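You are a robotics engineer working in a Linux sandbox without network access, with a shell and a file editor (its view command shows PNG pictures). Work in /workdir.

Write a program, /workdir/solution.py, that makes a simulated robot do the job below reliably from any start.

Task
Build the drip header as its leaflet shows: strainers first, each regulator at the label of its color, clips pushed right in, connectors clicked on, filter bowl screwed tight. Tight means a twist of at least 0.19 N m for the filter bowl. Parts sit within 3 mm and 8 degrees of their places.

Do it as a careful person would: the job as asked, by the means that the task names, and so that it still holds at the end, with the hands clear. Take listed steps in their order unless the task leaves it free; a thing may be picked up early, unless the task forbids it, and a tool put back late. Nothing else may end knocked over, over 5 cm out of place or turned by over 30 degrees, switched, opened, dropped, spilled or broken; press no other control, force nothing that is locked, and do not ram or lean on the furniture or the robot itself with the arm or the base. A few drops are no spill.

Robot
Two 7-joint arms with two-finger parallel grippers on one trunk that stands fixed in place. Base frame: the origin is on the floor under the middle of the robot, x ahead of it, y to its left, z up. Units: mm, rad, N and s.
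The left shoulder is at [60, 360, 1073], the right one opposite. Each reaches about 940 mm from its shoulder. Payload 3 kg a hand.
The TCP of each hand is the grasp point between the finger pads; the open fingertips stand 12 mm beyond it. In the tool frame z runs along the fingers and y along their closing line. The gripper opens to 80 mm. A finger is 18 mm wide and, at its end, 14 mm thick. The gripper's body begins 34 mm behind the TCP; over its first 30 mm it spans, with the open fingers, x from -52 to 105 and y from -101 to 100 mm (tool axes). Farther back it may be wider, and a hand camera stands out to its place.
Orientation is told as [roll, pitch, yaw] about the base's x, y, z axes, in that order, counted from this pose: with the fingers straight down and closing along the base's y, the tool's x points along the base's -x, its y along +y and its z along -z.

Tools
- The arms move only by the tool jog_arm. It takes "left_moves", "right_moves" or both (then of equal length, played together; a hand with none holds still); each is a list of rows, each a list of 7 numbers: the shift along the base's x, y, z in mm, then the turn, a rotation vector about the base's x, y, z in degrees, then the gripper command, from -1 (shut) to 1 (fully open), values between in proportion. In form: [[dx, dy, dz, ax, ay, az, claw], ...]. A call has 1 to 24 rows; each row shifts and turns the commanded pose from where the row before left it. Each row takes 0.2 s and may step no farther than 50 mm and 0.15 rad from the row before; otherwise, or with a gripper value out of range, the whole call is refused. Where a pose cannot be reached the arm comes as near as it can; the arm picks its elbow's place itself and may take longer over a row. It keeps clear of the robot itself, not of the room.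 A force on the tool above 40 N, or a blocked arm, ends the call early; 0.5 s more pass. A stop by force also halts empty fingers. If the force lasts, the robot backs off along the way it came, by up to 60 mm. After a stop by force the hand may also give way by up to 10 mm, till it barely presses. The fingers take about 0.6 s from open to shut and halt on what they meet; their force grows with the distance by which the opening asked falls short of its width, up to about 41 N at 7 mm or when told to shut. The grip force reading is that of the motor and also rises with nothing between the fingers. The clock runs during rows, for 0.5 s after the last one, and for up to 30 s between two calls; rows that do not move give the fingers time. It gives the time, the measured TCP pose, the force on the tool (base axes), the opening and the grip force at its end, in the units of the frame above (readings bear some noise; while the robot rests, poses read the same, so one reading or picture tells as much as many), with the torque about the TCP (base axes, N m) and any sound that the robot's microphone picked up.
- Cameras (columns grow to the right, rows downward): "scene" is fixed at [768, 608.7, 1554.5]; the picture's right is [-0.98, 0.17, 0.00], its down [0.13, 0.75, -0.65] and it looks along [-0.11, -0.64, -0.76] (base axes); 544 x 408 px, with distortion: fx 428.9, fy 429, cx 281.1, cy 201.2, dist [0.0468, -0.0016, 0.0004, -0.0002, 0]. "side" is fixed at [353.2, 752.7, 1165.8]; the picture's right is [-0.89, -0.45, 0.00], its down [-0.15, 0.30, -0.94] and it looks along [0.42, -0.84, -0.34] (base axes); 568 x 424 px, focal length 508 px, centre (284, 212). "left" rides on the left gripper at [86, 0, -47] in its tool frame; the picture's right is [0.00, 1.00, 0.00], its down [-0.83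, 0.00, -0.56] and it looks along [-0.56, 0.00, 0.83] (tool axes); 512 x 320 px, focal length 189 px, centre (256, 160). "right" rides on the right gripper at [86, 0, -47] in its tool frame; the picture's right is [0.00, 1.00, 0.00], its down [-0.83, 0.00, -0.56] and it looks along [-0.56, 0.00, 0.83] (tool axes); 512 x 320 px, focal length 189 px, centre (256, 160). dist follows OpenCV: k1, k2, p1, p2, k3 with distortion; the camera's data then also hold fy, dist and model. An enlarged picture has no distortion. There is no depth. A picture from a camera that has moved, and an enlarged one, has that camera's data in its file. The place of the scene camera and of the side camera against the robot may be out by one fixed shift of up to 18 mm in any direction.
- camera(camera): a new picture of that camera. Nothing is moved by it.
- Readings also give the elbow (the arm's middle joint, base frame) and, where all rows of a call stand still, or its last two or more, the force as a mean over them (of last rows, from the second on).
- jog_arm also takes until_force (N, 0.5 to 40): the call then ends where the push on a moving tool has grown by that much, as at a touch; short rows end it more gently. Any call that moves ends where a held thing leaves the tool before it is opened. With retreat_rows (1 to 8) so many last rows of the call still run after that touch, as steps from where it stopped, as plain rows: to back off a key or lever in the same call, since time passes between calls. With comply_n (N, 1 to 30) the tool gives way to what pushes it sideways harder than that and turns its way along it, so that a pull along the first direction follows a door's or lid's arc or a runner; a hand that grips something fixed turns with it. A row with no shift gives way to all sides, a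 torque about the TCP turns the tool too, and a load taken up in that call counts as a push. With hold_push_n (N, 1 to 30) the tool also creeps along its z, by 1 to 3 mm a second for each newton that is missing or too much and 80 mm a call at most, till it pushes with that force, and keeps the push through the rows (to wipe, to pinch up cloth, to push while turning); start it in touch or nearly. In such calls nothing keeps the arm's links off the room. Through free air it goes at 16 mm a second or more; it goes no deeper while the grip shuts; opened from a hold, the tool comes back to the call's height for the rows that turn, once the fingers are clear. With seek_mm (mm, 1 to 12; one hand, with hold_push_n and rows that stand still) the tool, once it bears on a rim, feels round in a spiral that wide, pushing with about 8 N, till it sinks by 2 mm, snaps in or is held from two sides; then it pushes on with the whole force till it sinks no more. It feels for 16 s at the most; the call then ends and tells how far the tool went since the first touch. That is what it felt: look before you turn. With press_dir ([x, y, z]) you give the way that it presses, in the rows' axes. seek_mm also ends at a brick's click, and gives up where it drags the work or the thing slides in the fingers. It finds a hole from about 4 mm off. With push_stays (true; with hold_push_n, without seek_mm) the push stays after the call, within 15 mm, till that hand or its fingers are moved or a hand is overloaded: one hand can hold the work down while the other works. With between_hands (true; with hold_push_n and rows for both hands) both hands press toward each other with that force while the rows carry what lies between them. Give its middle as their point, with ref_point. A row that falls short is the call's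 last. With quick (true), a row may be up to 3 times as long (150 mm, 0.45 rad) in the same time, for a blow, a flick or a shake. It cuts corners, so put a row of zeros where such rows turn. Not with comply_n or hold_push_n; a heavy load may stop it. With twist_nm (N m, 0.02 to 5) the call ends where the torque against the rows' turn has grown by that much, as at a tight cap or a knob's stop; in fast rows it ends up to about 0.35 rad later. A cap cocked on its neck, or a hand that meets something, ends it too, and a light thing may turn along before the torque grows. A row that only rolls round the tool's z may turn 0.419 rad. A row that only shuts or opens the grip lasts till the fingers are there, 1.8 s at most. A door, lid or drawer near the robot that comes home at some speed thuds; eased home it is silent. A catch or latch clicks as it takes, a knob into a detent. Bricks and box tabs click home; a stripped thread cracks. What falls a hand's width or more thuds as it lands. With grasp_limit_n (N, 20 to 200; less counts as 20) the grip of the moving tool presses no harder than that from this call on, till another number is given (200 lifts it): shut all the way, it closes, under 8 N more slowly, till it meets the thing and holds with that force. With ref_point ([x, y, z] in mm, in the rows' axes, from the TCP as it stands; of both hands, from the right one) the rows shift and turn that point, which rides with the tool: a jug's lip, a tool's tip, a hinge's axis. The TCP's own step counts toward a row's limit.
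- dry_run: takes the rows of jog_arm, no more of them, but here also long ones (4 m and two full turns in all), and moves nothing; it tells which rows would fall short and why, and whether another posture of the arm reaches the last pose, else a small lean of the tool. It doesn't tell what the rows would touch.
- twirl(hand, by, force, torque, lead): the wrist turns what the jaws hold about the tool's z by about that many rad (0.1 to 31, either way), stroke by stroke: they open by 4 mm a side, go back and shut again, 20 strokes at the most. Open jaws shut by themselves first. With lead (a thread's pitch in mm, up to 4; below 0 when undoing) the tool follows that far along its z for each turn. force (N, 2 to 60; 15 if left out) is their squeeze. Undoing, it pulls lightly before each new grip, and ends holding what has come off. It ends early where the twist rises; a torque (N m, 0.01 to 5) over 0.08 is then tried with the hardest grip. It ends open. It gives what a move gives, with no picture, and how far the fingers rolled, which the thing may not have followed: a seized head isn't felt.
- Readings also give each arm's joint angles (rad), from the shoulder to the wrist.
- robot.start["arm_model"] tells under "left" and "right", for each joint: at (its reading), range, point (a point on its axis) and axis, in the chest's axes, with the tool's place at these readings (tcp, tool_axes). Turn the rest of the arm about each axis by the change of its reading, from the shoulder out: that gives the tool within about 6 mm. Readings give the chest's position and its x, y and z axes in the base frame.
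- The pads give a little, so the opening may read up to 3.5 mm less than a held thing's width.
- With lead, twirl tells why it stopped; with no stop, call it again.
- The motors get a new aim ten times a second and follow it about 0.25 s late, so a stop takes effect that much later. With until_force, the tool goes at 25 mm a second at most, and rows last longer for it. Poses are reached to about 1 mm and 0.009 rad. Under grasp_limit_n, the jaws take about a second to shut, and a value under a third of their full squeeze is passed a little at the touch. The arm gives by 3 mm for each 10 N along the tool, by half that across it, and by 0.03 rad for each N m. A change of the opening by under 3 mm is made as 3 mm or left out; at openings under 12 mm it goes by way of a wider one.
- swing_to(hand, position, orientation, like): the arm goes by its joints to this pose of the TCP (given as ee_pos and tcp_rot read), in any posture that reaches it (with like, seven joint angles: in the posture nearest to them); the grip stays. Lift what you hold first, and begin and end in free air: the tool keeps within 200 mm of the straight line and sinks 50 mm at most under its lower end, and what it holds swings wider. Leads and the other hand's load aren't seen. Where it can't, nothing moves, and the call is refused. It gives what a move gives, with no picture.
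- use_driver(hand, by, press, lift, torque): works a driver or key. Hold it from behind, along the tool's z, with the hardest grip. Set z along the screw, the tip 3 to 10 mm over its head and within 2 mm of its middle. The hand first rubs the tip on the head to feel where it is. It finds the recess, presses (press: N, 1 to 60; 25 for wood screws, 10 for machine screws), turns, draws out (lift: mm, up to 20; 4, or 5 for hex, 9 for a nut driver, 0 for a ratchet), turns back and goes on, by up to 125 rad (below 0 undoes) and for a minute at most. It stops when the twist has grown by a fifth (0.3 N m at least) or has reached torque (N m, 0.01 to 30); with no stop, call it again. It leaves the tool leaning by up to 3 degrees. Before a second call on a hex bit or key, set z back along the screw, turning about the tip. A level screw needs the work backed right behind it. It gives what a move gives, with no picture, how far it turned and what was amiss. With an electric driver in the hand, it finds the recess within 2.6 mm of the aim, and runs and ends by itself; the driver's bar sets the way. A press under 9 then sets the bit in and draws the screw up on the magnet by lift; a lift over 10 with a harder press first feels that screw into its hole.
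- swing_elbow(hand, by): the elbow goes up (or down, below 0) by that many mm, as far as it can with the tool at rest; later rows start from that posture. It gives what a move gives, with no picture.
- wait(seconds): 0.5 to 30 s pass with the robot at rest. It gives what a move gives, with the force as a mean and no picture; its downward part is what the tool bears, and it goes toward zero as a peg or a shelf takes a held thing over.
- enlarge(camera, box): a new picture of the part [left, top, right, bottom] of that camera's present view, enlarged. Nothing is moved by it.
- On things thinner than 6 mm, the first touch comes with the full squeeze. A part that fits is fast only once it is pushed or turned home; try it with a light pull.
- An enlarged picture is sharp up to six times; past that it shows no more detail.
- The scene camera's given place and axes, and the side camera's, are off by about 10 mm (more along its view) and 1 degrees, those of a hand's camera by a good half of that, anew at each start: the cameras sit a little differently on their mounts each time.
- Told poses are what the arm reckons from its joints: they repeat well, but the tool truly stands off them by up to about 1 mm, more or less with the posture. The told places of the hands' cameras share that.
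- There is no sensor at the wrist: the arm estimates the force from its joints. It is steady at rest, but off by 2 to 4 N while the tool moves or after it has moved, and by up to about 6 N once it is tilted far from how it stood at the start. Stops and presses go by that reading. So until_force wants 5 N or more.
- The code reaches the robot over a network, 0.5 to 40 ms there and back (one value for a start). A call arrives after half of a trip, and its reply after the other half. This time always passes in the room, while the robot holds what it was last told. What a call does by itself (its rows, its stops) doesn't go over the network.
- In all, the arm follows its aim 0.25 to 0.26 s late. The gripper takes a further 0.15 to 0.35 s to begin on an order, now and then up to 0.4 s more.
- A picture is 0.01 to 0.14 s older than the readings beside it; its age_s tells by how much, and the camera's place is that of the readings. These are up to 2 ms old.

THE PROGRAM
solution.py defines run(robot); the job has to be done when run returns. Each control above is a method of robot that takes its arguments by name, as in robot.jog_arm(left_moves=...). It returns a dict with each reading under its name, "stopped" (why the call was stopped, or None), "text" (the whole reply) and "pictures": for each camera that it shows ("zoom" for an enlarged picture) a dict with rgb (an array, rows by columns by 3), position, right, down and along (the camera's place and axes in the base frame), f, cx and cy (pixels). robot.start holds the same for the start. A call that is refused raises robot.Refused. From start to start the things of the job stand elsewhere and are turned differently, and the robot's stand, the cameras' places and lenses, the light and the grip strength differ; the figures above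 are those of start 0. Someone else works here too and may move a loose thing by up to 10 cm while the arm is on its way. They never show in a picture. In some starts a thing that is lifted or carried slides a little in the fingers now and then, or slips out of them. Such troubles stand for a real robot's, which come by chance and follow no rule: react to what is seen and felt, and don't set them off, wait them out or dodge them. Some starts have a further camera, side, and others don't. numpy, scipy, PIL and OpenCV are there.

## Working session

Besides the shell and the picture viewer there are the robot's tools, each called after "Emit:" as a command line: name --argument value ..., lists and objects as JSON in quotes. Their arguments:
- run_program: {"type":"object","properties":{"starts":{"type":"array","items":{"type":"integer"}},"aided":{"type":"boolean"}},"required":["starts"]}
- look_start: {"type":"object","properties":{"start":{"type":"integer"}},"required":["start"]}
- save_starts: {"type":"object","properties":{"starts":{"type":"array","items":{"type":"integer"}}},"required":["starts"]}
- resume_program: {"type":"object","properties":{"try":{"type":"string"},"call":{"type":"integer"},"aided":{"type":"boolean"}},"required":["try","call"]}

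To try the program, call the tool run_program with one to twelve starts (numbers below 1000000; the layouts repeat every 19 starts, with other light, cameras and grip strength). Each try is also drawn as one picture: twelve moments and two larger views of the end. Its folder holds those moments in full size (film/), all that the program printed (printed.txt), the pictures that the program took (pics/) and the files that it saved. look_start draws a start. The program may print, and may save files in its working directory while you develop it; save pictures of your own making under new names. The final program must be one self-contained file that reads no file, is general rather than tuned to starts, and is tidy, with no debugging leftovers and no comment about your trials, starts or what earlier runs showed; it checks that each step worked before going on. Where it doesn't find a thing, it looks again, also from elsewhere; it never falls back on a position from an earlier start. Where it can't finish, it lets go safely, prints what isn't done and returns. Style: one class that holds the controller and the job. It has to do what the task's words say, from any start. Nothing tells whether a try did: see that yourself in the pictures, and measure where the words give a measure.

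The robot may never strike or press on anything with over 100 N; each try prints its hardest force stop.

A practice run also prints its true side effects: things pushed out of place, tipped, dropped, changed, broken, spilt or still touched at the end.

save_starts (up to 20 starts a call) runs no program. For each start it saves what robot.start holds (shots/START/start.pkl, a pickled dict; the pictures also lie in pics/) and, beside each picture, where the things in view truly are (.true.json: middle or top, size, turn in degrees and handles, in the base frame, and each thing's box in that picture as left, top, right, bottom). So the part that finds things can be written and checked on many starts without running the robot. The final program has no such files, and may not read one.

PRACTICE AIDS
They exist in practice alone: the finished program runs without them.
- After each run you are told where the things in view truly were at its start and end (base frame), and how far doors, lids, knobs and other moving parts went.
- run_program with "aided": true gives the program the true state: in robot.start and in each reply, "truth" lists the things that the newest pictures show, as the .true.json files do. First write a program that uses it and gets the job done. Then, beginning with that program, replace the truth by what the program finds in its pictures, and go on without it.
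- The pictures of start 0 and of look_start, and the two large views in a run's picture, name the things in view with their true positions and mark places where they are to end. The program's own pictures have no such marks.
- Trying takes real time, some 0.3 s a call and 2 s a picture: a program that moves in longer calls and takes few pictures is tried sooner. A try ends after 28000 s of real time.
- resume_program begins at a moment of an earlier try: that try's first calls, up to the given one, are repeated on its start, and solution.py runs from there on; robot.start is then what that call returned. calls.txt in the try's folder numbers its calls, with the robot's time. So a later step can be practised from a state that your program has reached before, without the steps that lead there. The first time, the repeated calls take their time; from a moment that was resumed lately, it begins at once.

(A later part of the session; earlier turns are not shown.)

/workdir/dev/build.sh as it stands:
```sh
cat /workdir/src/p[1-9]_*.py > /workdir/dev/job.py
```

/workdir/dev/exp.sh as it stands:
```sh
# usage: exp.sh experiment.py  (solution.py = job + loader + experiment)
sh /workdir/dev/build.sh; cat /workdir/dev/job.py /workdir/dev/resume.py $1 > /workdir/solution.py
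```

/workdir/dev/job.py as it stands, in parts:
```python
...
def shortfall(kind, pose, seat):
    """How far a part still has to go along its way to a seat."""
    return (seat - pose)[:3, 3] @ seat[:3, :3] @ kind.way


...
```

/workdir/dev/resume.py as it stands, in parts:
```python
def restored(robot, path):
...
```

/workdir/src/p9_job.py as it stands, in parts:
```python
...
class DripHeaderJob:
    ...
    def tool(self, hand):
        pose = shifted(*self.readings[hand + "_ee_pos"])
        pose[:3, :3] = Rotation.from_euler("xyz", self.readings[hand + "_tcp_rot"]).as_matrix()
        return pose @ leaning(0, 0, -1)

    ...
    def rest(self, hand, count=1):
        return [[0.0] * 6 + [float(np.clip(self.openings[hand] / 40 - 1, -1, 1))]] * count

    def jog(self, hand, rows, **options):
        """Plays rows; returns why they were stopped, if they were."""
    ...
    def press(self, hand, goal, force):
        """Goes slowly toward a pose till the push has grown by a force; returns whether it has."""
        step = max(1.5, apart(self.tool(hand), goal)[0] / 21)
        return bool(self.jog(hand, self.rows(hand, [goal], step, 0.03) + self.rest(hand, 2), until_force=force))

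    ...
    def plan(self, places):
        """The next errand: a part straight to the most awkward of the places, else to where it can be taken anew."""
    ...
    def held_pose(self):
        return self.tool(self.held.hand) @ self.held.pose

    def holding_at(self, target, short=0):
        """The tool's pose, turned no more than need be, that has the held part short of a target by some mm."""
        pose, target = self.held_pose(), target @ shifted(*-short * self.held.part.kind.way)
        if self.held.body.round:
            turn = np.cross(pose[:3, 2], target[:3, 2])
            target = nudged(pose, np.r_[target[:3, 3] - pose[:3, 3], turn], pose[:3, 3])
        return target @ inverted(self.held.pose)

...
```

```bash
cd /workdir && sed -n 330,483p src/p9_job.py; echo ......; sed -n 544,661p src/p9_job.py
```

```text
        picks, heights = self.picks(part), self.reliefs(part)[-1]
        ways = np.array([leaning(azimuth, tilt) @ turned("z", spin) for azimuth, tilt, spin
                         in product((-110, -90, -70, 70, 90, 110), (15, 35, 50), range(0, 360, 90))])
        ways = shifted(*self.spare_poses(part.kind, np.r_[620, part.pose[1, 3]], None)[0, :3, 3]) @ ways
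        drops = np.full_like(picks[0], np.inf), picks[1].copy()
        for arm, index in np.argwhere(np.isfinite(picks[0][0]) & cheapest(picks, 20)):
            grip = part.kind.grips[index]
            corners = placed(inverted(grip.pose), part.body.corners)
            tools = shifted(z=overlap(heights, ways, np.r_[hand_points(grip.opening), corners]) + 1) @ ways
            falls, ups = placed(tools, corners)[..., 2].min(1) - self.bench, (tools @ inverted(grip.pose))[:, 2]
            costs = strains(list(self.arms.values())[arm], tools) + falls / 3 + 30 * (np.abs(ups[:, 0]) - ups[:, 2])
            drops[0][0, arm, index], drops[1][0, arm, index] = costs.min(), tools[costs.argmin()]
        errand = self.errand(self.set_down, part, part.kind.grips, picks, drops, [None])
        errand.target = errand.drop @ inverted(errand.grip.pose)
        return errand

    def dragging(self, part, spot):
        """The errand that draws a part along the bench by a spot on its top, best to where it can be gripped."""
        reliefs, lying = self.reliefs(part), part.body.round and abs(part.pose[2, 2]) < 0.7
        ways = unit(np.outer([1, -1], part.pose[:3, 2] * (1, 1, 0))) if lying else ring(1, 0, 8)
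        shifts = shifted(*(np.arange(5, 95, 5)[:, None, None] * ways).reshape(-1, 3).T)
        shrunk = cv2.erode(reliefs[0], np.ones((7, 7)))
        blocked = overlap(shrunk, shifts @ part.pose, part.body.points).reshape(-1, len(ways)) > 4
        picks = self.holds(FINGERTIPS, shifted(*spot)[None], reliefs)
        ends = shifts[:, None, None] @ picks[1]
        costs = np.stack([strains(arm, tools) + crowding(reliefs, tools, FINGERTIPS.grips[0]) for arm, tools
                          in zip(self.arms.values(), ends.swapaxes(0, 1).reshape(len(SIDES), -1, 4, 4))])
        costs = np.maximum.accumulate(costs.reshape(len(SIDES), *blocked.shape, -1), 1)
        costs[:, np.logical_or.accumulate(blocked)] = costs[:, :4] = np.inf
        costs = costs.reshape(len(SIDES), len(shifts), -1).swapaxes(0, 1)
        onward, fit = np.zeros((len(shifts), 1, 1)), np.isfinite(costs + picks[0]).any((1, 2))
        onward[fit] = self.holds(part.kind, shifts[fit] @ part.pose, reliefs)[0].min((1, 2), keepdims=True)
        onward = 3 * onward.clip(max=20) + shifts[:, :1, 3:] / 30
        return self.errand(self.drag, part, FINGERTIPS.grips, picks, (costs, ends), shifts @ part.pose, onward)

    # ------------------------------------------------------------ handling

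    def approach(self, errand):
        """Looks at a part anew while the hand comes down over it; returns the pose in which to take it."""
        hand, part = errand.hand, errand.part
        hold, views, fit = inverted(part.pose) @ errand.pick, [], part
        self.travel(hand, errand.pick, 110 * UP, errand.grip.opening)
        for height in (45, 30):
            views.append(self.look(hand, middle(part.body, fit.pose), 2.5))
            starts = [fit.pose, climb(part.body, fit.pose[None], views, freedom(3, 0), 5)]
            fit = max([appraised(part.body, start, views, freedom(2, 3, 1, 2), (3, 2, 1.5, 1, 1), self.others(part))
                       for start in starts], key=lambda fit: fit.edges)
            log(" hover", *difference(part.pose, fit.pose), fit.colours, fit.edges)
            dump("hover", part.name, fit.pose, views, self.others(part)) if height == 30 or not (fit.edges > 0.6 and fit.colours > 0.1) else 0
            require(fit.edges > 0.6 and fit.colours > 0.1, f"the {part.name} is not where it was")
            pick = slanted(part, self.grounded(fit) @ hold, errand.pick[2, 1])
            self.move(hand, shifted(z=height) @ pick, within=height / 50)
        part.pose = self.grounded(fit)
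        return pick

    def grasp(self, errand, pose):
        hand, part = errand.hand, errand.part
        self.press(hand, pose, 8)
        require(apart(self.tool(hand), pose)[0] < 3, f"something is in the way of the {part.name}")
        self.held = Record(hand=hand, part=part, body=part.body, grip=errand.grip,
                           pose=inverted(self.tool(hand)) @ part.pose)
        self.set_opening(hand, 0)
        self.check_grip()

    def fetch(self, errand):
        self.grasp(errand, self.approach(errand))
        self.loose = [other for other in self.loose if other is not errand.part]
        self.move(errand.hand, shifted(z=25) @ self.tool(errand.hand), step=8)

    def gripping(self):
        return -4 < self.readings[self.held.hand + "_opening"] - self.held.grip.width < 2

    def check_grip(self):
        log(" grip", self.readings[self.held.hand + "_opening"], self.readings[self.held.hand + "_finger_force"])
        require(self.gripping(), f"the {self.held.part.name} is not in the fingers")

    def sight_held(self):
        """Measures how the held part sits in the fingers; returns the view."""
        held, tool = self.held, self.tool(self.held.hand)
        self.check_grip()
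        view = self.look(held.hand, middle(held.body, self.held_pose()), 2)
        dump("held", held.part.name, self.held_pose(), [view], self.others(None))
        pose, edges = fit_held(held.body, self.held_pose(), view, self.others(None))
        log(" held", tool[:3, :3].T @ (middle(held.body, pose) - middle(held.body, self.held_pose())), np.degrees(tool[:3, :3].T @ difference(self.held_pose(), pose)[1]), edges)
        require(edges > 0.3, f"the {held.part.name} sits askew in the fingers")
        held.pose = inverted(tool) @ pose
        return view

    def held_pose(self):
        return self.tool(self.held.hand) @ self.held.pose

    def holding_at(self, target, short=0):
        """The tool's pose, turned no more than need be, that has the held part short of a target by some mm."""
        pose, target = self.held_pose(), target @ shifted(*-short * self.held.part.kind.way)
        if self.held.body.round:
            turn = np.cross(pose[:3, 2], target[:3, 2])
            target = nudged(pose, np.r_[target[:3, 3] - pose[:3, 3], turn], pose[:3, 3])
        return target @ inverted(self.held.pose)

    def let_go(self):
        self.held.part.pose = self.held_pose()
        held, self.held = self.held, None
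        self.set_opening(held.hand, held.grip.opening)
        self.move(held.hand, shifted(z=60) @ self.tool(held.hand), step=20)

    def set_down(self, errand):
        hand, part = errand.hand, errand.part
        self.fetch(errand)
        self.travel(hand, errand.drop, 25 * UP)
        self.sight_held()
        self.move(hand, self.holding_at(shifted(z=10) @ errand.target))
        self.press(hand, self.holding_at(shifted(z=-0.5) @ errand.target), 6)
        self.let_go()
        self.loose.append(part)
        self.surveyed = any(abs(rest[2, 2] - errand.target[2, 2]) < 0.01 for rest in part.kind.rests)

    def drag(self, errand):
        hand, shift = errand.hand, difference(errand.pick, errand.drop)[0]
        self.press(hand, shifted(z=-8) @ self.approach(errand), 5)
        self.surveyed = False
        for pose in shifted(*np.outer(shift, np.linspace(0.1, 1, 10))) @ self.tool(hand):
            if self.jog(hand, self.rows(hand, [pose], 5, 0.1), hold_push_n=12, press_dir=DOWN.tolist()):
                break
        self.move(hand, shifted(z=50) @ self.tool(hand), step=15)

    def free_hand(self):
        """Puts whatever is still in the fingers down on the bare bench."""
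        held = self.held
        self.set_opening(held.hand, 0)
        if self.readings[held.hand + "_opening"] > 2.5:
            kind, arm = held.part.kind, list(SIDES).index(held.hand)
            spare = self.spare_poses(kind, self.tool(held.hand)[:3, 3], None)
            costs, tools = self.holds(kind, spare, self.reliefs(), [grip is held.grip for grip in kind.grips])
            best, grip = np.unravel_index(costs[:, arm].argmin(), costs[:, arm].shape)
            require(np.isfinite(costs[best, arm, grip]), f"there is no room to put the {held.part.name} down")
            self.travel(held.hand, tools[best, arm, grip], 25 * UP)
            self.press(held.hand, tools[best, arm, grip], 6)
        self.let_go()

    # ------------------------------------------------------------ mounting

    def sight_seat(self, place, view):
        """Where a view shows a place to be: by the header, and for a connector by its regulator too."""
        seat, correction = self.header.pose @ place.seat, self.headers[view.hand] @ inverted(self.header.pose)
        for base in self.fixed:
            beneath = place.name == "connector" and "regulator" in base.name and apart(base.pose, seat)[0] < 60
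            if base is self.header or beneath:
                near = [*self.others(base), Record(body=self.held.body, pose=self.held_pose())]
                pose, edges = fit_edges(base.body, correction @ base.pose, [view], freedom(0.8, 0.1, 0.5),
                                        (2, 1.5, 1, 1), near)
                log(" base", (pose @ inverted(base.pose) @ seat - correction @ seat)[:3, 3], edges)
                correction = pose @ inverted(base.pose) if edges > 0.6 else correction
        return correction @ seat

......
        raise RuntimeError(f"the {part.name} stands short of its seat")

    def remember_mishap(self, errand):
        """Makes later plans shy of the hold, at the start or the end of an errand, at which that went wrong."""
        tool = self.tool(errand.hand)
        self.mishaps.append((errand.hand, min(errand.pick, errand.drop, key=lambda pose: apart(pose, tool)[0])))

    def recover(self, errand, offset):
        """Empties the hand, sees whether a lost part has fallen into its place, and surveys the bench anew."""
        if self.held:
            self.free_hand()
        if errand and any(place is errand.place for place in self.places):
            self.travel(errand.hand, errand.drop, 60 * UP, errand.grip.opening)
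            self.confirm(errand)
        self.take_stock(self.scan(offset))

    def mount_parts(self):
        """Mounts the parts step by step; after any surprise the bench is surveyed anew."""
        errand, vain_rounds = None, 0
        while self.header is None or self.places:
            require(vain_rounds < PATIENCE, "the work does not get on")
            before, offset = len(self.places), (0, 40, -30)[vain_rounds % 3]
            try:
                if self.header is None:
                    self.get_bearings(offset)
                if not self.surveyed:
                    self.recover(errand, offset)
                errand = None
                if self.places:
                    save(self)
                    errand = self.plan([place for place in self.places if place.step == self.places[0].step])
                    log("ERRAND", self.readings["time"], errand.deed.__name__, errand.part.name, errand.hand, errand.cost, errand.place.seat[1, 3] if errand.place else errand.target[:3, 3], errand.grip.width, errand.pick[:3, 3], errand.pick[:3, 2], errand.drop[:3, 2])
                    errand.deed(errand)
            except self.troubles as trouble:
                print("Setback:", trouble)
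                log("SETBACK", self.readings["time"], trouble)
                self.surveyed = False
                if errand:
                    self.remember_mishap(errand)
            vain_rounds = vain_rounds + 1 if len(self.places) == before else 0

    def stroke_for(self, bowl):
        """The hand and its poses, clockwise round the bowl, for the longest stroke that has room."""
        reliefs, strokes = self.reliefs(bowl), []
        for hand, tilt, side in product(SIDES, (20, 35, 45, 55, 62), (1, -1)):
            grip = Record(pose=shifted(z=68) @ leaning(0, tilt, side), width=48, opening=62)
            tools = self.headers[hand] @ inverted(self.header.pose) @ bowl.pose
            tools = tools @ turned("z", np.arange(120, -121, -5)) @ grip.pose
            postures, costs = inverse(self.arms[hand], tools)
            costs += crowding(reliefs, tools, grip)
            smooth = np.abs(np.diff(postures, axis=0)).max(1) < 0.35
            strokes += [(costs[first:last + 1].max() + 80 / (last - first), hand, tools[first:last + 1])
                        for first, last in combinations(range(len(tools)), 2)
                        if 4 <= last - first <= 16 and smooth[first:last].all()]
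        cost, hand, tools = min(strokes, key=lambda stroke: stroke[0])
        log("stroke", cost, hand, len(tools), tools[0][:3, 2], tools[-1][:3, 2], tools[0][2, 0])
        require(np.isfinite(cost), "there is no room to turn the bowl")
        return hand, tools

    def turn_bowl(self, hand, tools, limit, **options):
        """Turns the bowl stroke by stroke, till three in a row are stopped or a limit in degrees is reached."""
        self.travel(hand, tools[0], opening=62)
        angle = refusals = 0
        while refusals < 3 and angle < limit:
            self.set_opening(hand, 0)
            require(self.readings[hand + "_opening"] > 40, "the bowl is not in the fingers")
            stop = self.jog(hand, self.rows(hand, tools[1:], 5, 0.065), **options)
            done = apart(tools[0], self.tool(hand))[1]
            angle, refusals = angle + done, refusals + 1 if stop else 0
            log(" turn", done, angle, bool(stop), np.array(self.readings[hand + "_wrist_torque"]), [l for l in self.readings["text"].split("\n") if "heard" in l])
            self.set_opening(hand, 62)
            self.move(hand, *tools[:round(done / 5) + 1][::-1])
        self.move(hand, shifted(z=60) @ tools[0])
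        return angle, refusals == 3

    def tighten_bowl(self):
        """Screws the bowl down till the twist rises; one that jams high on its thread is backed off first."""
        save(self)
        bowl, angle = self.fixed[-1], 0
        hand, tools = self.stroke_for(bowl)
        home = self.headers[hand] @ inverted(self.header.pose) @ bowl.pose @ shifted(z=-THREAD_DEPTH)
        for _ in range(3):
            try:
                if angle:
                    self.turn_bowl(hand, tools[::-1], angle + 90)
                angle, tight = self.turn_bowl(hand, tools, 6 * 360, twist_nm=TIGHT_TWIST)
                if tight and shortfall(bowl.kind, self.sight_mounted(hand, bowl, home).pose, home) < THREAD_DEPTH / 2:
                    return
                angle *= tight
            except self.troubles as trouble:
                print("Setback:", trouble)
                log("SETBACK", self.readings["time"], trouble)
                angle = 0
                self.set_opening(hand, 62)
        raise RuntimeError("the bowl does not get tight")

    def withdraw(self):
        """Leaves nothing in the fingers and takes both hands clear of the bench."""
        try:
            if self.held:
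                self.free_hand()
            self.park()
        except self.troubles as trouble:
            print("The hands are not clear:", trouble)

    def run(self):
        try:
            self.mount_parts()
            self.tighten_bowl()
            print("The drip header is built.")
        except self.troubles as trouble:
            missing = ", ".join(place.name for place in self.places) if self.header else "all parts"
            print(f"Not done, as {trouble}. Still to mount: {missing or 'nothing'}. The bowl is not screwed tight.")
        self.withdraw()


def run(robot):
    DripHeaderJob(robot).run()
```

```bash
cd /workdir && cat src/p3_things.py; cat dev/resume.py
```

```text
# ---------------------------------------------------------------- the things on the bench

SOCKETS = (0.0, -65.0, -130.0, -195.0)
FILTER = 90.0
LABEL_COLOURS = ("green", "red", "yellow", "blue")
GRIP_TILTS = (-40, -20, 0, 20, 35, 45, 55, 65, 90, 115, 135)


def header_shape(labels):
    """The header, about the foot of the first socket's axis; the labels lie toward -x."""
    pieces = [block((-59.6, 50), (-243.5, 155), (0, 17.4), "board"),
              *lathed((-233, -219, 14.1, 14.1, "dark"), (-219, 133, 12.2, 12.2, "dark"),
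                      (133, 155.2, 13.1, 13.1, "yellow"), frame=shifted(z=33) @ turned("x", -90)),
              *lathed((19, 52, 26.8, 26.8, "dark"), (52, 68.3, 20.5, 19.6, "dark"),
                      (68.3, 83.2, 9.3, 8, "dark"), frame=shifted(y=FILTER))]
    for y, label in zip(SOCKETS, labels):
        pieces += [block((-58.5, -35), (y - 28, y + 28), (18.36, 18.4), label),
                   *lathed((30, 87.1, 16.9, 16.9, "dark"), (87.1, 87.14, 11.6, 11.6, "dark"), frame=shifted(y=y))]
    return shape(pieces, 8)


def label_points(y):
    return np.array(list(product(range(-55, -38, 4), y + np.arange(-24, 25, 4), [18.4])))


def rack_shape():
    holes = [lathed((16, 16.04, 10.8, 10.8, "wood"), frame=shifted(x, y))[0] for x in (-32, 32) for y in (-32, 32)]
    return shape([block((-50, 50), (-60, 60), (0, 4), "wood"), block((-51, 51), (-51, 51), (4, 16), "wood"),
                  *holes], 8)


def regulator_shape(colour):
    return shape(lathed((0, 10.6, 9.4, 10, colour), (10.6, 17.6, 7, 7, colour), (17.6, 23.8, 9.5, 9.5, colour),
                        (23.8, 27.5, 15, 15, colour), (27.5, 55.7, 13, 13, colour),
                        (55.7, 71, 7.3, 7.5, "dark"), (71, 74, 7.5, 6.2, "dark")), 4.5)


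def clip_shape():
    fork = [solid([(x, side * y, z) for x, y in ((4.5, 7.4), (4.5, 12.4), (23.5, 7.4), (23.5, 12.4),
                                                 (28.5, 9), (28.5, 10.9)) for z in (0, 3.5)], "white")
            for side in (-1, 1)] + [block((-7.5, 4.5), (-12.4, 12.4), (0, 3.5), "white")]
    for piece in fork:
        piece.edges = [edge for edge in piece.edges if edge[:, 2].min() > 0]
    return shape([block((-28.2, -5.2), (-5.8, 5.8), (0.8, 17.4), "white"), *fork], 3)


def grip_spot(frame, width, cost, tilts=GRIP_TILTS, slant=0.4):
    """Where to hold a part: a frame for the TCP, the hand's tilts in it, and the steepest line of closing."""
    return Record(frame=frame, width=width, cost=cost, tilts=tilts, slant=slant)


def across(z, width, cost, offset=0.0, slant=0.15):
    """A spot where the fingers close across a round part, with the TCP offset toward the hand."""
    return grip_spot(shifted(-offset, 0, z), width, cost, slant=slant)


def endwise(length):
    """The spots where the fingers close on the two ends of a round part."""
    frame = shifted(z=length / 2) @ turned("x", 90)
    return [grip_spot(frame @ shifted(x, 0, 4.5), length, 5 + abs(x) / 3, [0], 0.15) for x in (0, -5, 5)]


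def clip_spots():
    """The spots where the fingers close on a clip's handle and, if it has tumbled, on its whole length."""
    whole = [shifted(0.2, 0, 7) @ inverted(rest) @ shifted(0, 4, 6.7) @ turned("z", 90) for rest in TUMBLED]
    return [grip_spot(shifted(-22, 0, 16.8), 11.6, 0), grip_spot(shifted(-12, 0, 18.5), 11.6, 4),
            *[grip_spot(shifted(-16.7, 0, 19) @ turned("z", yaw), 23, 5) for yaw in (-90, 90)],
            *[grip_spot(frame, 56.7, 6, (-40, -20, 20, 40)) for frame in whole]]


def grips_at(body, spots):
    """The grips in which only the pads touch a part; those cost more that have the camera see it end on."""
    grips = []
    for spot in spots:
        for tilt, side in product(spot.tilts, (1, -1)):
            pose = spot.frame @ leaning(0, tilt, side)
            x, y, z = placed(inverted(pose), hull_points(body)).T
            on_palm = (z < -31) & (np.abs(x) < 24)
            on_fingers = (np.abs(x) < 9.5) & (np.abs(z) < 12.5) & (np.abs(y) > spot.width / 2 + 0.5)
            end_on = body.round * max(abs(unit((pose @ TOLD_MOUNT)[:3, 3] - spot.frame[:3, 3])[2]) - 0.9, 0)
            cost = spot.cost + 30 * end_on + 0.5 * (side < 0) + (min(tilt, 65) / 40 - 1) ** 2
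            if not (on_palm | on_fingers).any():
                grips += [Record(pose=pose, width=spot.width, opening=min(spot.width + gap, 80), slant=spot.slant,
                                 cost=cost + extra) for gap, extra in ((14, 0), (7, 3))]
    return grips


def kind_of_part(body, rests, spots, seat, way, clear, entered, short=0, push=0):
    """What the job knows of a kind of part.

    rests: the ways in which it can lie on the bench; spots: where to hold it.
    seat: its x and z against its socket or the filter; way: the direction in which it goes in.
    In mm before the seat it is still free (clear), past the rim (entered) and let go (short).
    push: the force that drives it home.
    """
    return Record(body=body, rests=rests, grips=grips_at(body, spots), seat=seat, way=way, clear=clear,
                  entered=entered, short=short, push=push)


STANDING, LYING, UPENDED = np.eye(4), turned("y", 90), turned("x", 180)
TUMBLED = [turned("x", 115), turned("x", -115), UPENDED]
UP, DOWN, AHEAD = np.array([0, 0, 1.0]), np.array([0, 0, -1.0]), np.array([1.0, 0, 0])
RACK = rack_shape()
KINDS = {
    **{colour + " regulator": kind_of_part(
        regulator_shape(colour), [STANDING, LYING],
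        [across(46, 26, 0, 3.5), across(72, 15, 3), across(26, 30, 4, 3), *endwise(74)],
        seat=(0, 63), way=DOWN, clear=52, entered=19, push=16) for colour in LABEL_COLOURS},
    "connector": kind_of_part(
        shape(lathed((0, 20.1, 13.45, 13.45, "yellow"), (20.1, 24.7, 12.6, 12.6, "yellow"),
                     (24.7, 26.2, 12.6, 11.1, "yellow"), (26.2, 32, 5.3, 4.4, "yellow"),
                     (32, 38, 5.7, 4.4, "yellow"), (38, 44, 5.7, 4.3, "yellow")), 4), [STANDING, LYING],
        [across(17, 26.9, 0, 3.5), across(8, 26.9, 2, 3.5), *endwise(44)],
        seat=(0, 119), way=DOWN, clear=32, entered=16.5, push=26),
    "bowl": kind_of_part(
        shape(lathed((0, 20, 25.7, 25.8, "mesh"), (20, 82.8, 24, 23.8, "pane"),
                     (82.8, 85.5, 23.8, 21.3, "glass")), 7), [STANDING, LYING, UPENDED],
        [across(68, 48, 0), across(40, 48, 2), across(15, 51.5, 4), across(45, 48, 8, 7, slant=0.55)],
        seat=(0, 63), way=DOWN, clear=78, entered=3.5),
    "screen": kind_of_part(
        shape(lathed((0, 8, 14.8, 14.8, "dark"), (8, 52.3, 14.35, 14.35, "steel"),
                     (52.3, 60, 14.9, 14.9, "dark"), (60, 60.04, 11, 11, "dark")), 4.5), [STANDING, LYING],
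        [across(45, 29.5, 0, 2), across(25, 29.5, 3, 2), *endwise(60)],
        seat=(0, 68), way=DOWN, clear=28, entered=10, push=10),
    "clip": kind_of_part(
        clip_shape(), [STANDING, *TUMBLED, turned("y", -90)], clip_spots(),
        seat=(-12, 77.2), way=AHEAD, clear=42, entered=24, push=22),
    "strainer": kind_of_part(
        shape(lathed((0, 1.8, 9.85, 9.85, "mesh"), (1.8, 14.8, 9.33, 9.33, "steel"), (14.8, 16.6, 9.9, 9.9, "mesh"),
                     (17.56, 17.6, 7.9, 7.9, "white"), (17.6, 54.5, 3.33, 3.33, "white"),
                     (54.5, 58.1, 3.33, 1.55, "white")), 3), [STANDING, LYING],
        [across(55, 6.8, 0), across(55, 6.8, 2, 7), across(36, 6.8, 3, 9), across(9, 19.7, 4, 7)],
        seat=(0, 44), way=DOWN, clear=55, entered=10, short=6),
}
FINGERTIPS = Record(body=Record(round=True), grips=[
    Record(pose=leaning(0, tilt, side) @ shifted(9 * side, y, -13), width=gap, opening=gap, slant=0.15,
           cost=(tilt + gap) / 30)
    for tilt in (10, 25, 35, 45, 55) for side in (1, -1) for gap, y in ((0, 0), (80, -47), (80, 47))])


def thing(name, pose):
    return Record(name=name, kind=KINDS[name], body=KINDS[name].body, pose=pose)


def shortfall(kind, pose, seat):
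    """How far a part still has to go along its way to a seat."""
    return (seat - pose)[:3, 3] @ seat[:3, :3] @ kind.way


def restored(robot, path):
    s = pickle.load(open(path, "rb"))
    start = dict(pickle.load(open("/workdir/shots/0/start.pkl", "rb")))
    j = DripHeaderJob(Record(Refused=RuntimeError,start=start))
    j.robot, j.readings = robot, dict(robot.start)
    j.troubles = (RuntimeError, robot.Refused)
    for h, a in s["arms"].items():
        arm = j.arms[h]
        vars(arm).update(a)
        arm.keys = pose_keys(forward(arm, arm.postures)[0])
        arm.handicaps = np.float32(0.5 * (arm.keys ** 2).sum(1) + 0.06 * arm.postures[:, 4] ** 2)
    j.fixed = [Record(name=n, pose=p, body=header_shape(LABEL_COLOURS)) if n == "header" else Record(name=n, pose=p, body=RACK) if n == "rack" else thing(n, p) for n, p in s["fixed"]]
    j.loose = [thing(n, p) for n, p in s["loose"]]
    j.header, j.headers, j.cameras, j.places = j.fixed[0], s["headers"], s["cameras"], s["places"]
    j.bench = j.header.pose[2, 3]
    j.bare = np.kron(s["bare"], np.ones((5, 5))).astype(np.float32)
    j.terrain = (np.kron(s["terrain"].astype(np.float32), np.ones((5, 5))) + j.bench).astype(np.float32)
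    j.unparked, j.openings, j.surveyed = s["unparked"], s["openings"], True
    return j
```

```bash
cd /workdir && for s in 74 75 81 90 91; do echo == $s; grep -n "ERRAND.*bowl" -A14 runs/043_start$s/printed.txt | cut -c1-330 | tail -15; done
```

```text
== 74
== 75
== 81
== 90
== 91
```

```bash
cd /workdir && for s in 74 75 81; do echo == $s; ls runs/042_start$s; grep -n -i "stop" runs/042_start$s/calls.txt | grep -v -i "asked" | cut -c1-250 | head; done; head -5 runs/042_start74/calls.txt
```

```text
== 74
calls.txt
film
film.png
pics
printed.txt
solution.py
== 75
calls.txt
film
film.png
pics
printed.txt
solution.py
== 81
calls.txt
film
film.png
pics
printed.txt
solution.py
1 2.6 s jog_arm
2 5.2 s jog_arm
3 10.3 s jog_arm
4 10.3 s enlarge
5 15.7 s jog_arm
```

```bash
cd /workdir && cat src/p8_dev.py; ls runs/043_start90 | head -30; for s in 74 75 81 90 91; do echo == $s; f=$(ls runs/043_start$s/log* 2>/dev/null | head -1); grep "ERRAND.*bowl" -A14 $f | cut -c1-330 | tail -15; done
```

```text
import pickle, time
DUMP = True


def log(*words):
    np.set_printoptions(precision=2, suppress=True, linewidth=250)
    text = " ".join(str(round(float(w), 2) if isinstance(w, (float, np.floating)) else w) for w in words)
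    with open("log.txt", "a") as f:
        f.write(text + "\n")


def dump(tag, name, pose, views, others, count=[0]):
    if DUMP:
        count[0] += 1
        pickle.dump(dict(tag=tag, name=name, pose=pose, others=[(getattr(o, "name", name), o.pose) for o in others],
                         views=[dict(hand=v.hand, tool=v.tool, mount=v.camera.mount, tint=v.camera.tint, f=v.f, centre=v.centre,
                                     png=cv2.imencode(".jpg", v.rgb, [1, 97, cv2.IMWRITE_JPEG_SAMPLING_FACTOR, cv2.IMWRITE_JPEG_SAMPLING_FACTOR_444])[1],
                                     hand_poses=[h.pose for h in v.own_hand]) for v in views]), open(f"dump{count[0]:03d}.pkl", "wb"))


def save(j):
    t = j.readings["time"]
    pickle.dump(dict(time=t, fixed=[(f.name, f.pose) for f in j.fixed], loose=[(f.name, f.pose) for f in j.loose], headers=j.headers,
                     cameras=j.cameras, arms={h: {k: v for k, v in vars(a).items() if k in ("zero", "limits", "tool", "points", "axes")} for h, a in j.arms.items()},
                     places=j.places, bare=np.uint8(j.bare[::5, ::5]), terrain=np.float32(j.terrain[::5, ::5] - j.bench).astype(np.float16),
                     unparked=j.unparked, openings=j.openings), open(f"state{int(t):04d}.pkl", "wb"))
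calls.txt
dump001.pkl
dump002.pkl
dump003.pkl
dump004.pkl
dump005.pkl
dump006.pkl
dump007.pkl
dump008.pkl
dump009.pkl
dump010.pkl
dump011.pkl
dump012.pkl
dump013.pkl
dump014.pkl
dump015.pkl
dump016.pkl
dump017.pkl
dump018.pkl
dump019.pkl
dump020.pkl
dump021.pkl
dump022.pkl
dump023.pkl
dump024.pkl
dump025.pkl
dump026.pkl
dump027.pkl
dump028.pkl
dump029.pkl
== 74
ERRAND 1170.0 insert bowl left 0.59 90.0 48 [682.51 432.53 766.73] [-0.41 -0.71 -0.57] [ 0.56 -0.1  -0.82]
 hover [-1.46  3.41  0.31] [-0.02  0.01 -0.01] 0.55 0.88
 hover [-1.29  3.42 -0.03] [-0.02  0.01  0.  ] 0.62 0.92
 grip 48.2 29.5
 grip 48.2 29.8
 held [ 0.23 -0.19 -0.71] [-0.01 -1.91  0.02] 0.76
 base [-0.  0.  0.] 0.0
 eased 0.96 [0.6 0.4 2.5]
 seated 0.3:0.58/0.92 6.4:0.53/0.74 11.5:0.46/0.72 15.0:0.46/0.65 [-0.02  0.14  0.34] [-0. -0. -0.]
stroke 5.05 left 17 [ 0.34 -0.03 -0.94] [ 0.03 -0.34 -0.94] -0.34
 turn 79.99 79.99 False [-0.1   0.49  0.04] []
 turn 79.93 159.91 False [-0.16  0.26 -0.01] []
 turn 79.79 239.71 False [-0.05  0.34  0.04] []
 turn 79.99 319.69 False [ 0.02  0.52 -0.02] []
 turn 79.79 399.48 False [ 0.12 -0.14  0.08] []
== 75
ERRAND 1146.5 insert bowl left 0.56 90.0 48 [652.3  282.64 766.25] [-0.71 -0.41 -0.58] [ 0.54 -0.2  -0.82]
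 hover [ 2.93 -2.42  1.32] [-0.01  0.02  0.  ] 0.55 0.92
 hover [ 3.31 -2.52  1.24] [-0.01  0.01  0.  ] 0.6 0.93
 grip 47.9 32.7
 grip 47.9 32.5
 held [ 0.96 -0.08 -0.27] [-0.07  0.4   0.05] 0.91
 base [ 0.  0. -0.] 0.0
 eased 0.48 [-0.6 -0.5  1.8]
 seated -0.3:0.57/0.90 4.5:0.48/0.81 9.0:0.45/0.77 14.8:0.45/0.72 [-0.51 -0.12 -0.28] [ 0.    0.01 -0.  ]
stroke 5.03 left 17 [ 0.34 -0.03 -0.94] [ 0.03 -0.34 -0.94] -0.34
 turn 80.03 80.03 False [-0.13 -0.11  0.21] []
 turn 80.09 160.12 False [-0.15 -0.05  0.14] []
 turn 80.42 240.54 False [ 0.08 -0.07  0.18] []
 turn 80.21 320.75 False [ 0.16 -0.13  0.15] []
 turn 79.84 400.59 False [-0.19 -0.06  0.16] []
== 81
ERRAND 1113.7 insert bowl left 0.02 90.0 48 [833.41 304.7  807.58] [ 0.57 -0.07 -0.82] [ 0.54 -0.2  -0.82]
 hover [-0.47  0.38  0.39] [ 0.    0.01 -0.  ] 0.6 0.91
 hover [-0.42  0.36 -0.05] [ 0.01  0.01 -0.01] 0.6 0.91
 grip 48.1 44.7
 grip 48.1 44.4
 held [-0.12  0.18 -0.12] [-0.34 -1.21 -0.24] 0.76
 base [-0.48 -0.24 -0.35] 0.86
 eased 1.46 [1.8 0.2 0.5]
 seated -0.8:0.39/0.90 3.6:0.32/0.86 8.1:0.31/0.75 12.2:0.26/0.74 [-0.79  1.16 -0.76] [0.02 0.01 0.  ]
stroke 5.04 left 17 [ 0.34 -0.03 -0.94] [ 0.03 -0.34 -0.94] -0.34
 turn 79.95 79.95 False [0.01 0.   0.05] []
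 turn 79.83 159.78 False [0.05 0.34 0.05] []
 turn 80.06 239.85 False [ 0.16  0.01 -0.03] []
 turn 79.55 319.4 False [-0.2   0.28  0.17] []
 turn 79.97 399.36 False [-0.53 -0.13  0.16] []
== 90
ERRAND 1311.5 insert bowl left 0.66 90.0 48 [810.16 355.16 766.89] [-0.   -0.71 -0.71] [ 0.66 -0.24 -0.71]
 hover [-2.98 -0.84 -1.18] [-0.    0.   -0.01] 0.58 0.86
 hover [-3.36 -0.95 -1.27] [-0.01  0.   -0.01] 0.65 0.89
 grip 48.0 40.1
 grip 48.0 39.8
 held [ 0.34  0.5  -0.06] [ 0.24  0.09 -0.25] 0.91
 base [ 0. -0.  0.] 0.0
  stop 1346.4 stopped in row 24 (left hand): the force on the tool passed its limit at 40 N (the readings are from after the stop); the commanded pose is now the me {'until_force': 8} 24 [ 0.02 -0.   -3.32 -0.01 -0.01  0.   -1.  ] [874.8 134.9 871.3] [ 0.67 -0.23 -0.7 ] [0.  1.6 1.8] [ 0.21  1.    0.09  1.37  0.12 -0.02 -0.24]
 eased 0.42 [0.  1.6 1.8]
 seated 0.9:0.60/0.90 5.7:0.54/0.80 10.1:0.51/0.71 15.2:0.52/0.68 [-0.3   0.58  0.88] [ 0.   -0.01  0.  ]
stroke 5.7 left 16 [ 0.71 -0.   -0.71] [ 0.18 -0.68 -0.71] -0.71
 turn 74.84 74.84 False [ 0.28 -0.08  0.64] []
 turn 75.25 150.1 False [0.3  0.03 0.45] []
 turn 75.07 225.17 False [ 0.48 -0.25  0.59] []
 turn 75.17 300.34 False [0.15 0.17 0.47] []
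== 91
ERRAND 984.1 insert bowl left 1.08 90.0 48 [897.87 385.16 765.66] [ 0.45 -0.55 -0.71] [ 0.66 -0.24 -0.71]
 hover [-0.68 -0.37 -0.15] [-0.01 -0.01 -0.  ] 0.52 0.9
 hover [-0.67 -0.49  0.52] [-0.02 -0.02 -0.  ] 0.57 0.94
 grip 48.4 35.0
 grip 48.4 35.1
 held [ 1.4   0.36 -2.08] [-0.23 -2.06  0.21] 0.92
 base [ 0.  0. -0.] 0.0
  stop 1024.3 stopped in row 23 (left hand): the force on the tool passed its limit at 40 N (the readings are from after the stop); the commanded pose is now the me {'until_force': 8} 24 [ 0.    0.02 -3.3   0.    0.01  0.   -1.  ] [826.1 234.3 871.3] [ 0.64 -0.24 -0.73] [-2.3 -0.7  0.6] [ 0.11  0.81  0.18  1.6   1.08 -0.01 -1.25
 eased 1.39 [-2.3 -0.7  0.6]
 seated 1.1:0.56/0.97 5.2:0.51/0.88 10.4:0.56/0.77 14.7:0.57/0.68 [-0.24  0.46  1.07] [-0.01 -0.01 -0.  ]
stroke 5.04 left 17 [ 0.34 -0.03 -0.94] [ 0.03 -0.34 -0.94] -0.34
 turn 80.11 80.11 False [0.17 0.15 0.13] []
 turn 80.27 160.38 False [0.33 0.06 0.08] []
 turn 80.15 240.53 False [0.14 0.   0.05] []
 turn 79.96 320.48 False [ 0.11 -0.07 -0.01] []
```

```bash
cd /workdir && cat dev/callof.py; python3 dev/callof.py 043_start91 | tail -4; python3 dev/callof.py 043_start90 | tail -4; ls runs/043_start91/state* | tail -3; ls runs/043_start90/state* | tail -3
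cat > /tmp/e.py <<'EOF'


def run(robot):
    import glob
    j = restored(robot, "/workdir/runs/043_start91/state0984.pkl")
    def push_home(seat):
        hand, kind = j.held.hand, j.held.part.kind
        j.press(hand, j.holding_at(seat, 6), 8)
        print("at 6", shortfall(kind, j.held_pose(), seat), j.readings[hand + "_force"])
        for _ in range(16):
            stop = j.jog(hand, [[0, 0, -0.25, 0, 0, 0, -1]] * 2 + j.rest(hand, 2), until_force=8)
            print(round(shortfall(kind, j.held_pose(), seat), 2), j.tool(hand)[:3, 3].round(1), j.readings[hand + "_force"], j.readings[hand + "_wrist_torque"], (stop or "")[:90], [l for l in j.readings["text"].split("\n") if "heard" in l])
            if stop:
                break
        return True
    j.push_home = push_home
    errand = j.plan(j.places)
    errand.deed(errand)
EOF
sh dev/exp.sh /tmp/e.py
```

```text
import sys,pickle,glob,os
run=sys.argv[1]
calls=[l.split() for l in open(f'/workdir/runs/{run}/calls.txt') if l[0].isdigit()]
for f in sorted(glob.glob(f'/workdir/runs/{run}/state*.pkl')):
    s=pickle.load(open(f,'rb')); c=[int(c[0]) for c in calls if float(c[1])<=s['time']+0.06]
    print(os.path.basename(f),'call',c[-1],s['places'][0].name if s['places'] else '-',len(s['places']),end=' | ')
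state0116.pkl call 58 strainer 18 | state0190.pkl call 81 strainer 17 | state0241.pkl call 109 strainer 16 | state0290.pkl call 134 strainer 15 | state0326.pkl call 155 green regulator 14 | state0376.pkl call 179 red regulator 13 | state0416.pkl call 201 red regulator 12 | state0465.pkl call 227 blue regulator 11 | state0511.pkl call 250 clip 10 | state0556.pkl call 272 clip 9 | state0605.pkl call 297 clip 8 | state0638.pkl call 316 clip 8 | state0685.pkl call 339 clip 7 | state0725.pkl call 360 clip 7 | state0763.pkl call 383 connector 6 | state0804.pkl call 404 connector 5 | state0846.pkl call 426 connector 4 | state0890.pkl call 451 connector 3 | state0942.pkl call 477 screen 2 | state0984.pkl call 502 bowl 1 | state1028.pkl call 526 - 0 | state0195.pkl call 100 strainer 18 | state0262.pkl call 122 strainer 17 | state0307.pkl call 146 strainer 16 | state0354.pkl call 171 strainer 15 | state0396.pkl call 189 strainer 15 | state0441.pkl call 212 green regulator 14 | state0485.pkl call 236 red regulator 13 | state0532.pkl call 263 yellow regulator 12 | state0574.pkl call 288 yellow regulator 11 | state0659.pkl call 338 yellow regulator 11 | state0720.pkl call 354 yellow regulator 11 | state0761.pkl call 378 clip 10 | state0802.pkl call 400 clip 9 | state0841.pkl call 425 clip 8 | state0875.pkl call 442 clip 8 | state0920.pkl call 468 clip 7 | state0945.pkl call 484 clip 7 | state0984.pkl call 508 connector 6 | state1029.pkl call 531 connector 5 | state1076.pkl call 555 connector 4 | state1116.pkl call 575 connector 4 | state1154.pkl call 596 connector 3 | state1186.pkl call 614 connector 3 | state1227.pkl call 638 screen 2 | state1272.pkl call 663 bowl 1 | state1311.pkl call 682 bowl 1 | state1350.pkl call 705 - 0 | runs/043_start91/state0942.pkl
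runs/043_start91/state0984.pkl
runs/043_start91/state1028.pkl
runs/043_start90/state1272.pkl
runs/043_start90/state1311.pkl
runs/043_start90/state1350.pkl
```

Emit:
resume_program --try "043_start91" --call 502

```text
start 91: the program ran to its end; ended at 1051 s after 39 calls; force stops 0; side effects: none; picture: runs/044_start91/film.png
truly, at the start (base frame, mm): mesh strainer middle [723.0, 210.0, 769.0], turned 14.0 degrees; green flow regulator middle [935.0, -224.0, 777.0], turned -35.0 degrees; locking clip middle [623.0, 234.0, 749.0], turned 10.0 degrees; mesh strainer middle [746.0, 340.0, 769.0], turned -27.0 degrees; red flow regulator middle [758.0, -113.0, 777.0], turned 36.0 degrees; locking clip middle [659.0, 157.0, 749.0], turned -78.0 degrees; mesh strainer middle [666.0, 373.0, 769.0], turned -60.0 degrees; yellow flow regulator middle [940.0, -172.0, 777.0], turned 175.0 degrees; locking clip middle [700.0, 89.0, 749.0], turned 133.0 degrees; mesh strainer middle [638.0, 528.0, 769.0], turned 104.0 degrees; blue flow regulator middle [754.0, -301.0, 761.0], turned 5.0 degrees; locking clip middle [710.0, 0.0, 749.0], turned -93.0 degrees; filter screen middle [679.0, 214.0, 770.0], turned 179.0 degrees; hose connector middle [733.0, -44.0, 753.0], turned -116.0 degrees; hose connector middle [657.0, -106.0, 753.0], turned 47.0 degrees; hose connector middle [638.0, -203.0, 753.0], turned -152.0 degrees
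truly, at the end (base frame, mm): mesh strainer middle [825.0, -50.0, 813.0], turned -24.0 degrees; green flow regulator middle [824.0, 145.0, 840.0], turned -41.0 degrees; locking clip middle [812.0, -51.0, 825.0], turned -90.0 degrees; mesh strainer middle [825.0, 80.0, 813.0], turned 86.0 degrees; red flow regulator middle [825.0, 81.0, 840.0], turned 69.0 degrees; locking clip middle [813.0, 81.0, 825.0], turned -90.0 degrees; mesh strainer middle [825.0, 146.0, 813.0], turned 109.0 degrees; yellow flow regulator middle [825.0, 15.0, 840.0], turned -166.0 degrees; locking clip middle [812.0, 15.0, 825.0], turned -90.0 degrees; mesh strainer middle [825.0, 15.0, 813.0], turned -112.0 degrees; blue flow regulator middle [825.0, -51.0, 840.0], turned 125.0 degrees; locking clip middle [813.0, 145.0, 825.0], turned -89.0 degrees; filter screen middle [825.0, 235.0, 838.0], turned -6.0 degrees; hose connector middle [825.0, -51.0, 881.0], turned 81.0 degrees; hose connector middle [825.0, 145.0, 881.0], turned 102.0 degrees; hose connector middle [825.0, 15.0, 881.0], turned 119.0 degrees
at 6 4.4214228287358965 [-0.6, 0.1, 0.5]
4.52 [828.  233.3 874. ] [-0.6, 0.1, 0.5] [0.04, -0.05, 0.03]  []
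3.12 [828.1 233.3 872.6] [-0.5, 0.4, 0.2] [0.13, -0.17, 0.08]  []
3.12 [828.  233.3 872.6] [-0.4, 0.5, 0.2] [0.13, -0.16, 0.09]  []
3.12 [828.  233.3 872.6] [-0.4, 0.5, 0.0] [0.13, -0.16, 0.08]  []
2.52 [828.1 233.3 872. ] [-0.9, 0.0, 0.8] [0.11, -0.16, 0.08]  []
2.52 [828.1 233.4 872. ] [-1.0, 0.0, 0.9] [0.11, -0.16, 0.1]  []
2.51 [828.  233.4 872. ] [-1.1, -0.2, 3.4] [0.06, -0.19, 0.07]  []
2.51 [828.  233.4 872. ] [-1.1, -0.1, 3.3] [0.07, -0.21, 0.07]  []
2.51 [828.  233.4 872. ] [-1.1, -0.1, 3.3] [0.08, -0.19, 0.09]  []
2.41 [828.  233.5 871.9] [-1.6, -0.3, 4.9] [0.07, -0.19, 0.09]  []
2.41 [828.  233.5 871.9] [-1.4, -0.2, 4.8] [0.04, -0.18, 0.07]  []
2.41 [828.  233.5 871.9] [-2.0, -0.4, 6.4] [0.04, -0.2, 0.08]  []
2.41 [828.  233.5 871.9] [-2.0, -0.2, 6.3] [0.05, -0.18, 0.08]  []
2.41 [828.  233.6 871.9] [-1.8, -0.2, 6.3] [0.06, -0.18, 0.07]  []
2.41 [828.  233.6 871.9] [-2.5, -0.2, 7.8] [0.01, -0.18, 0.09]  []
2.41 [828.  233.6 871.9] [-2.3, -0.3, 7.8] [0.03, -0.19, 0.09]  []
```

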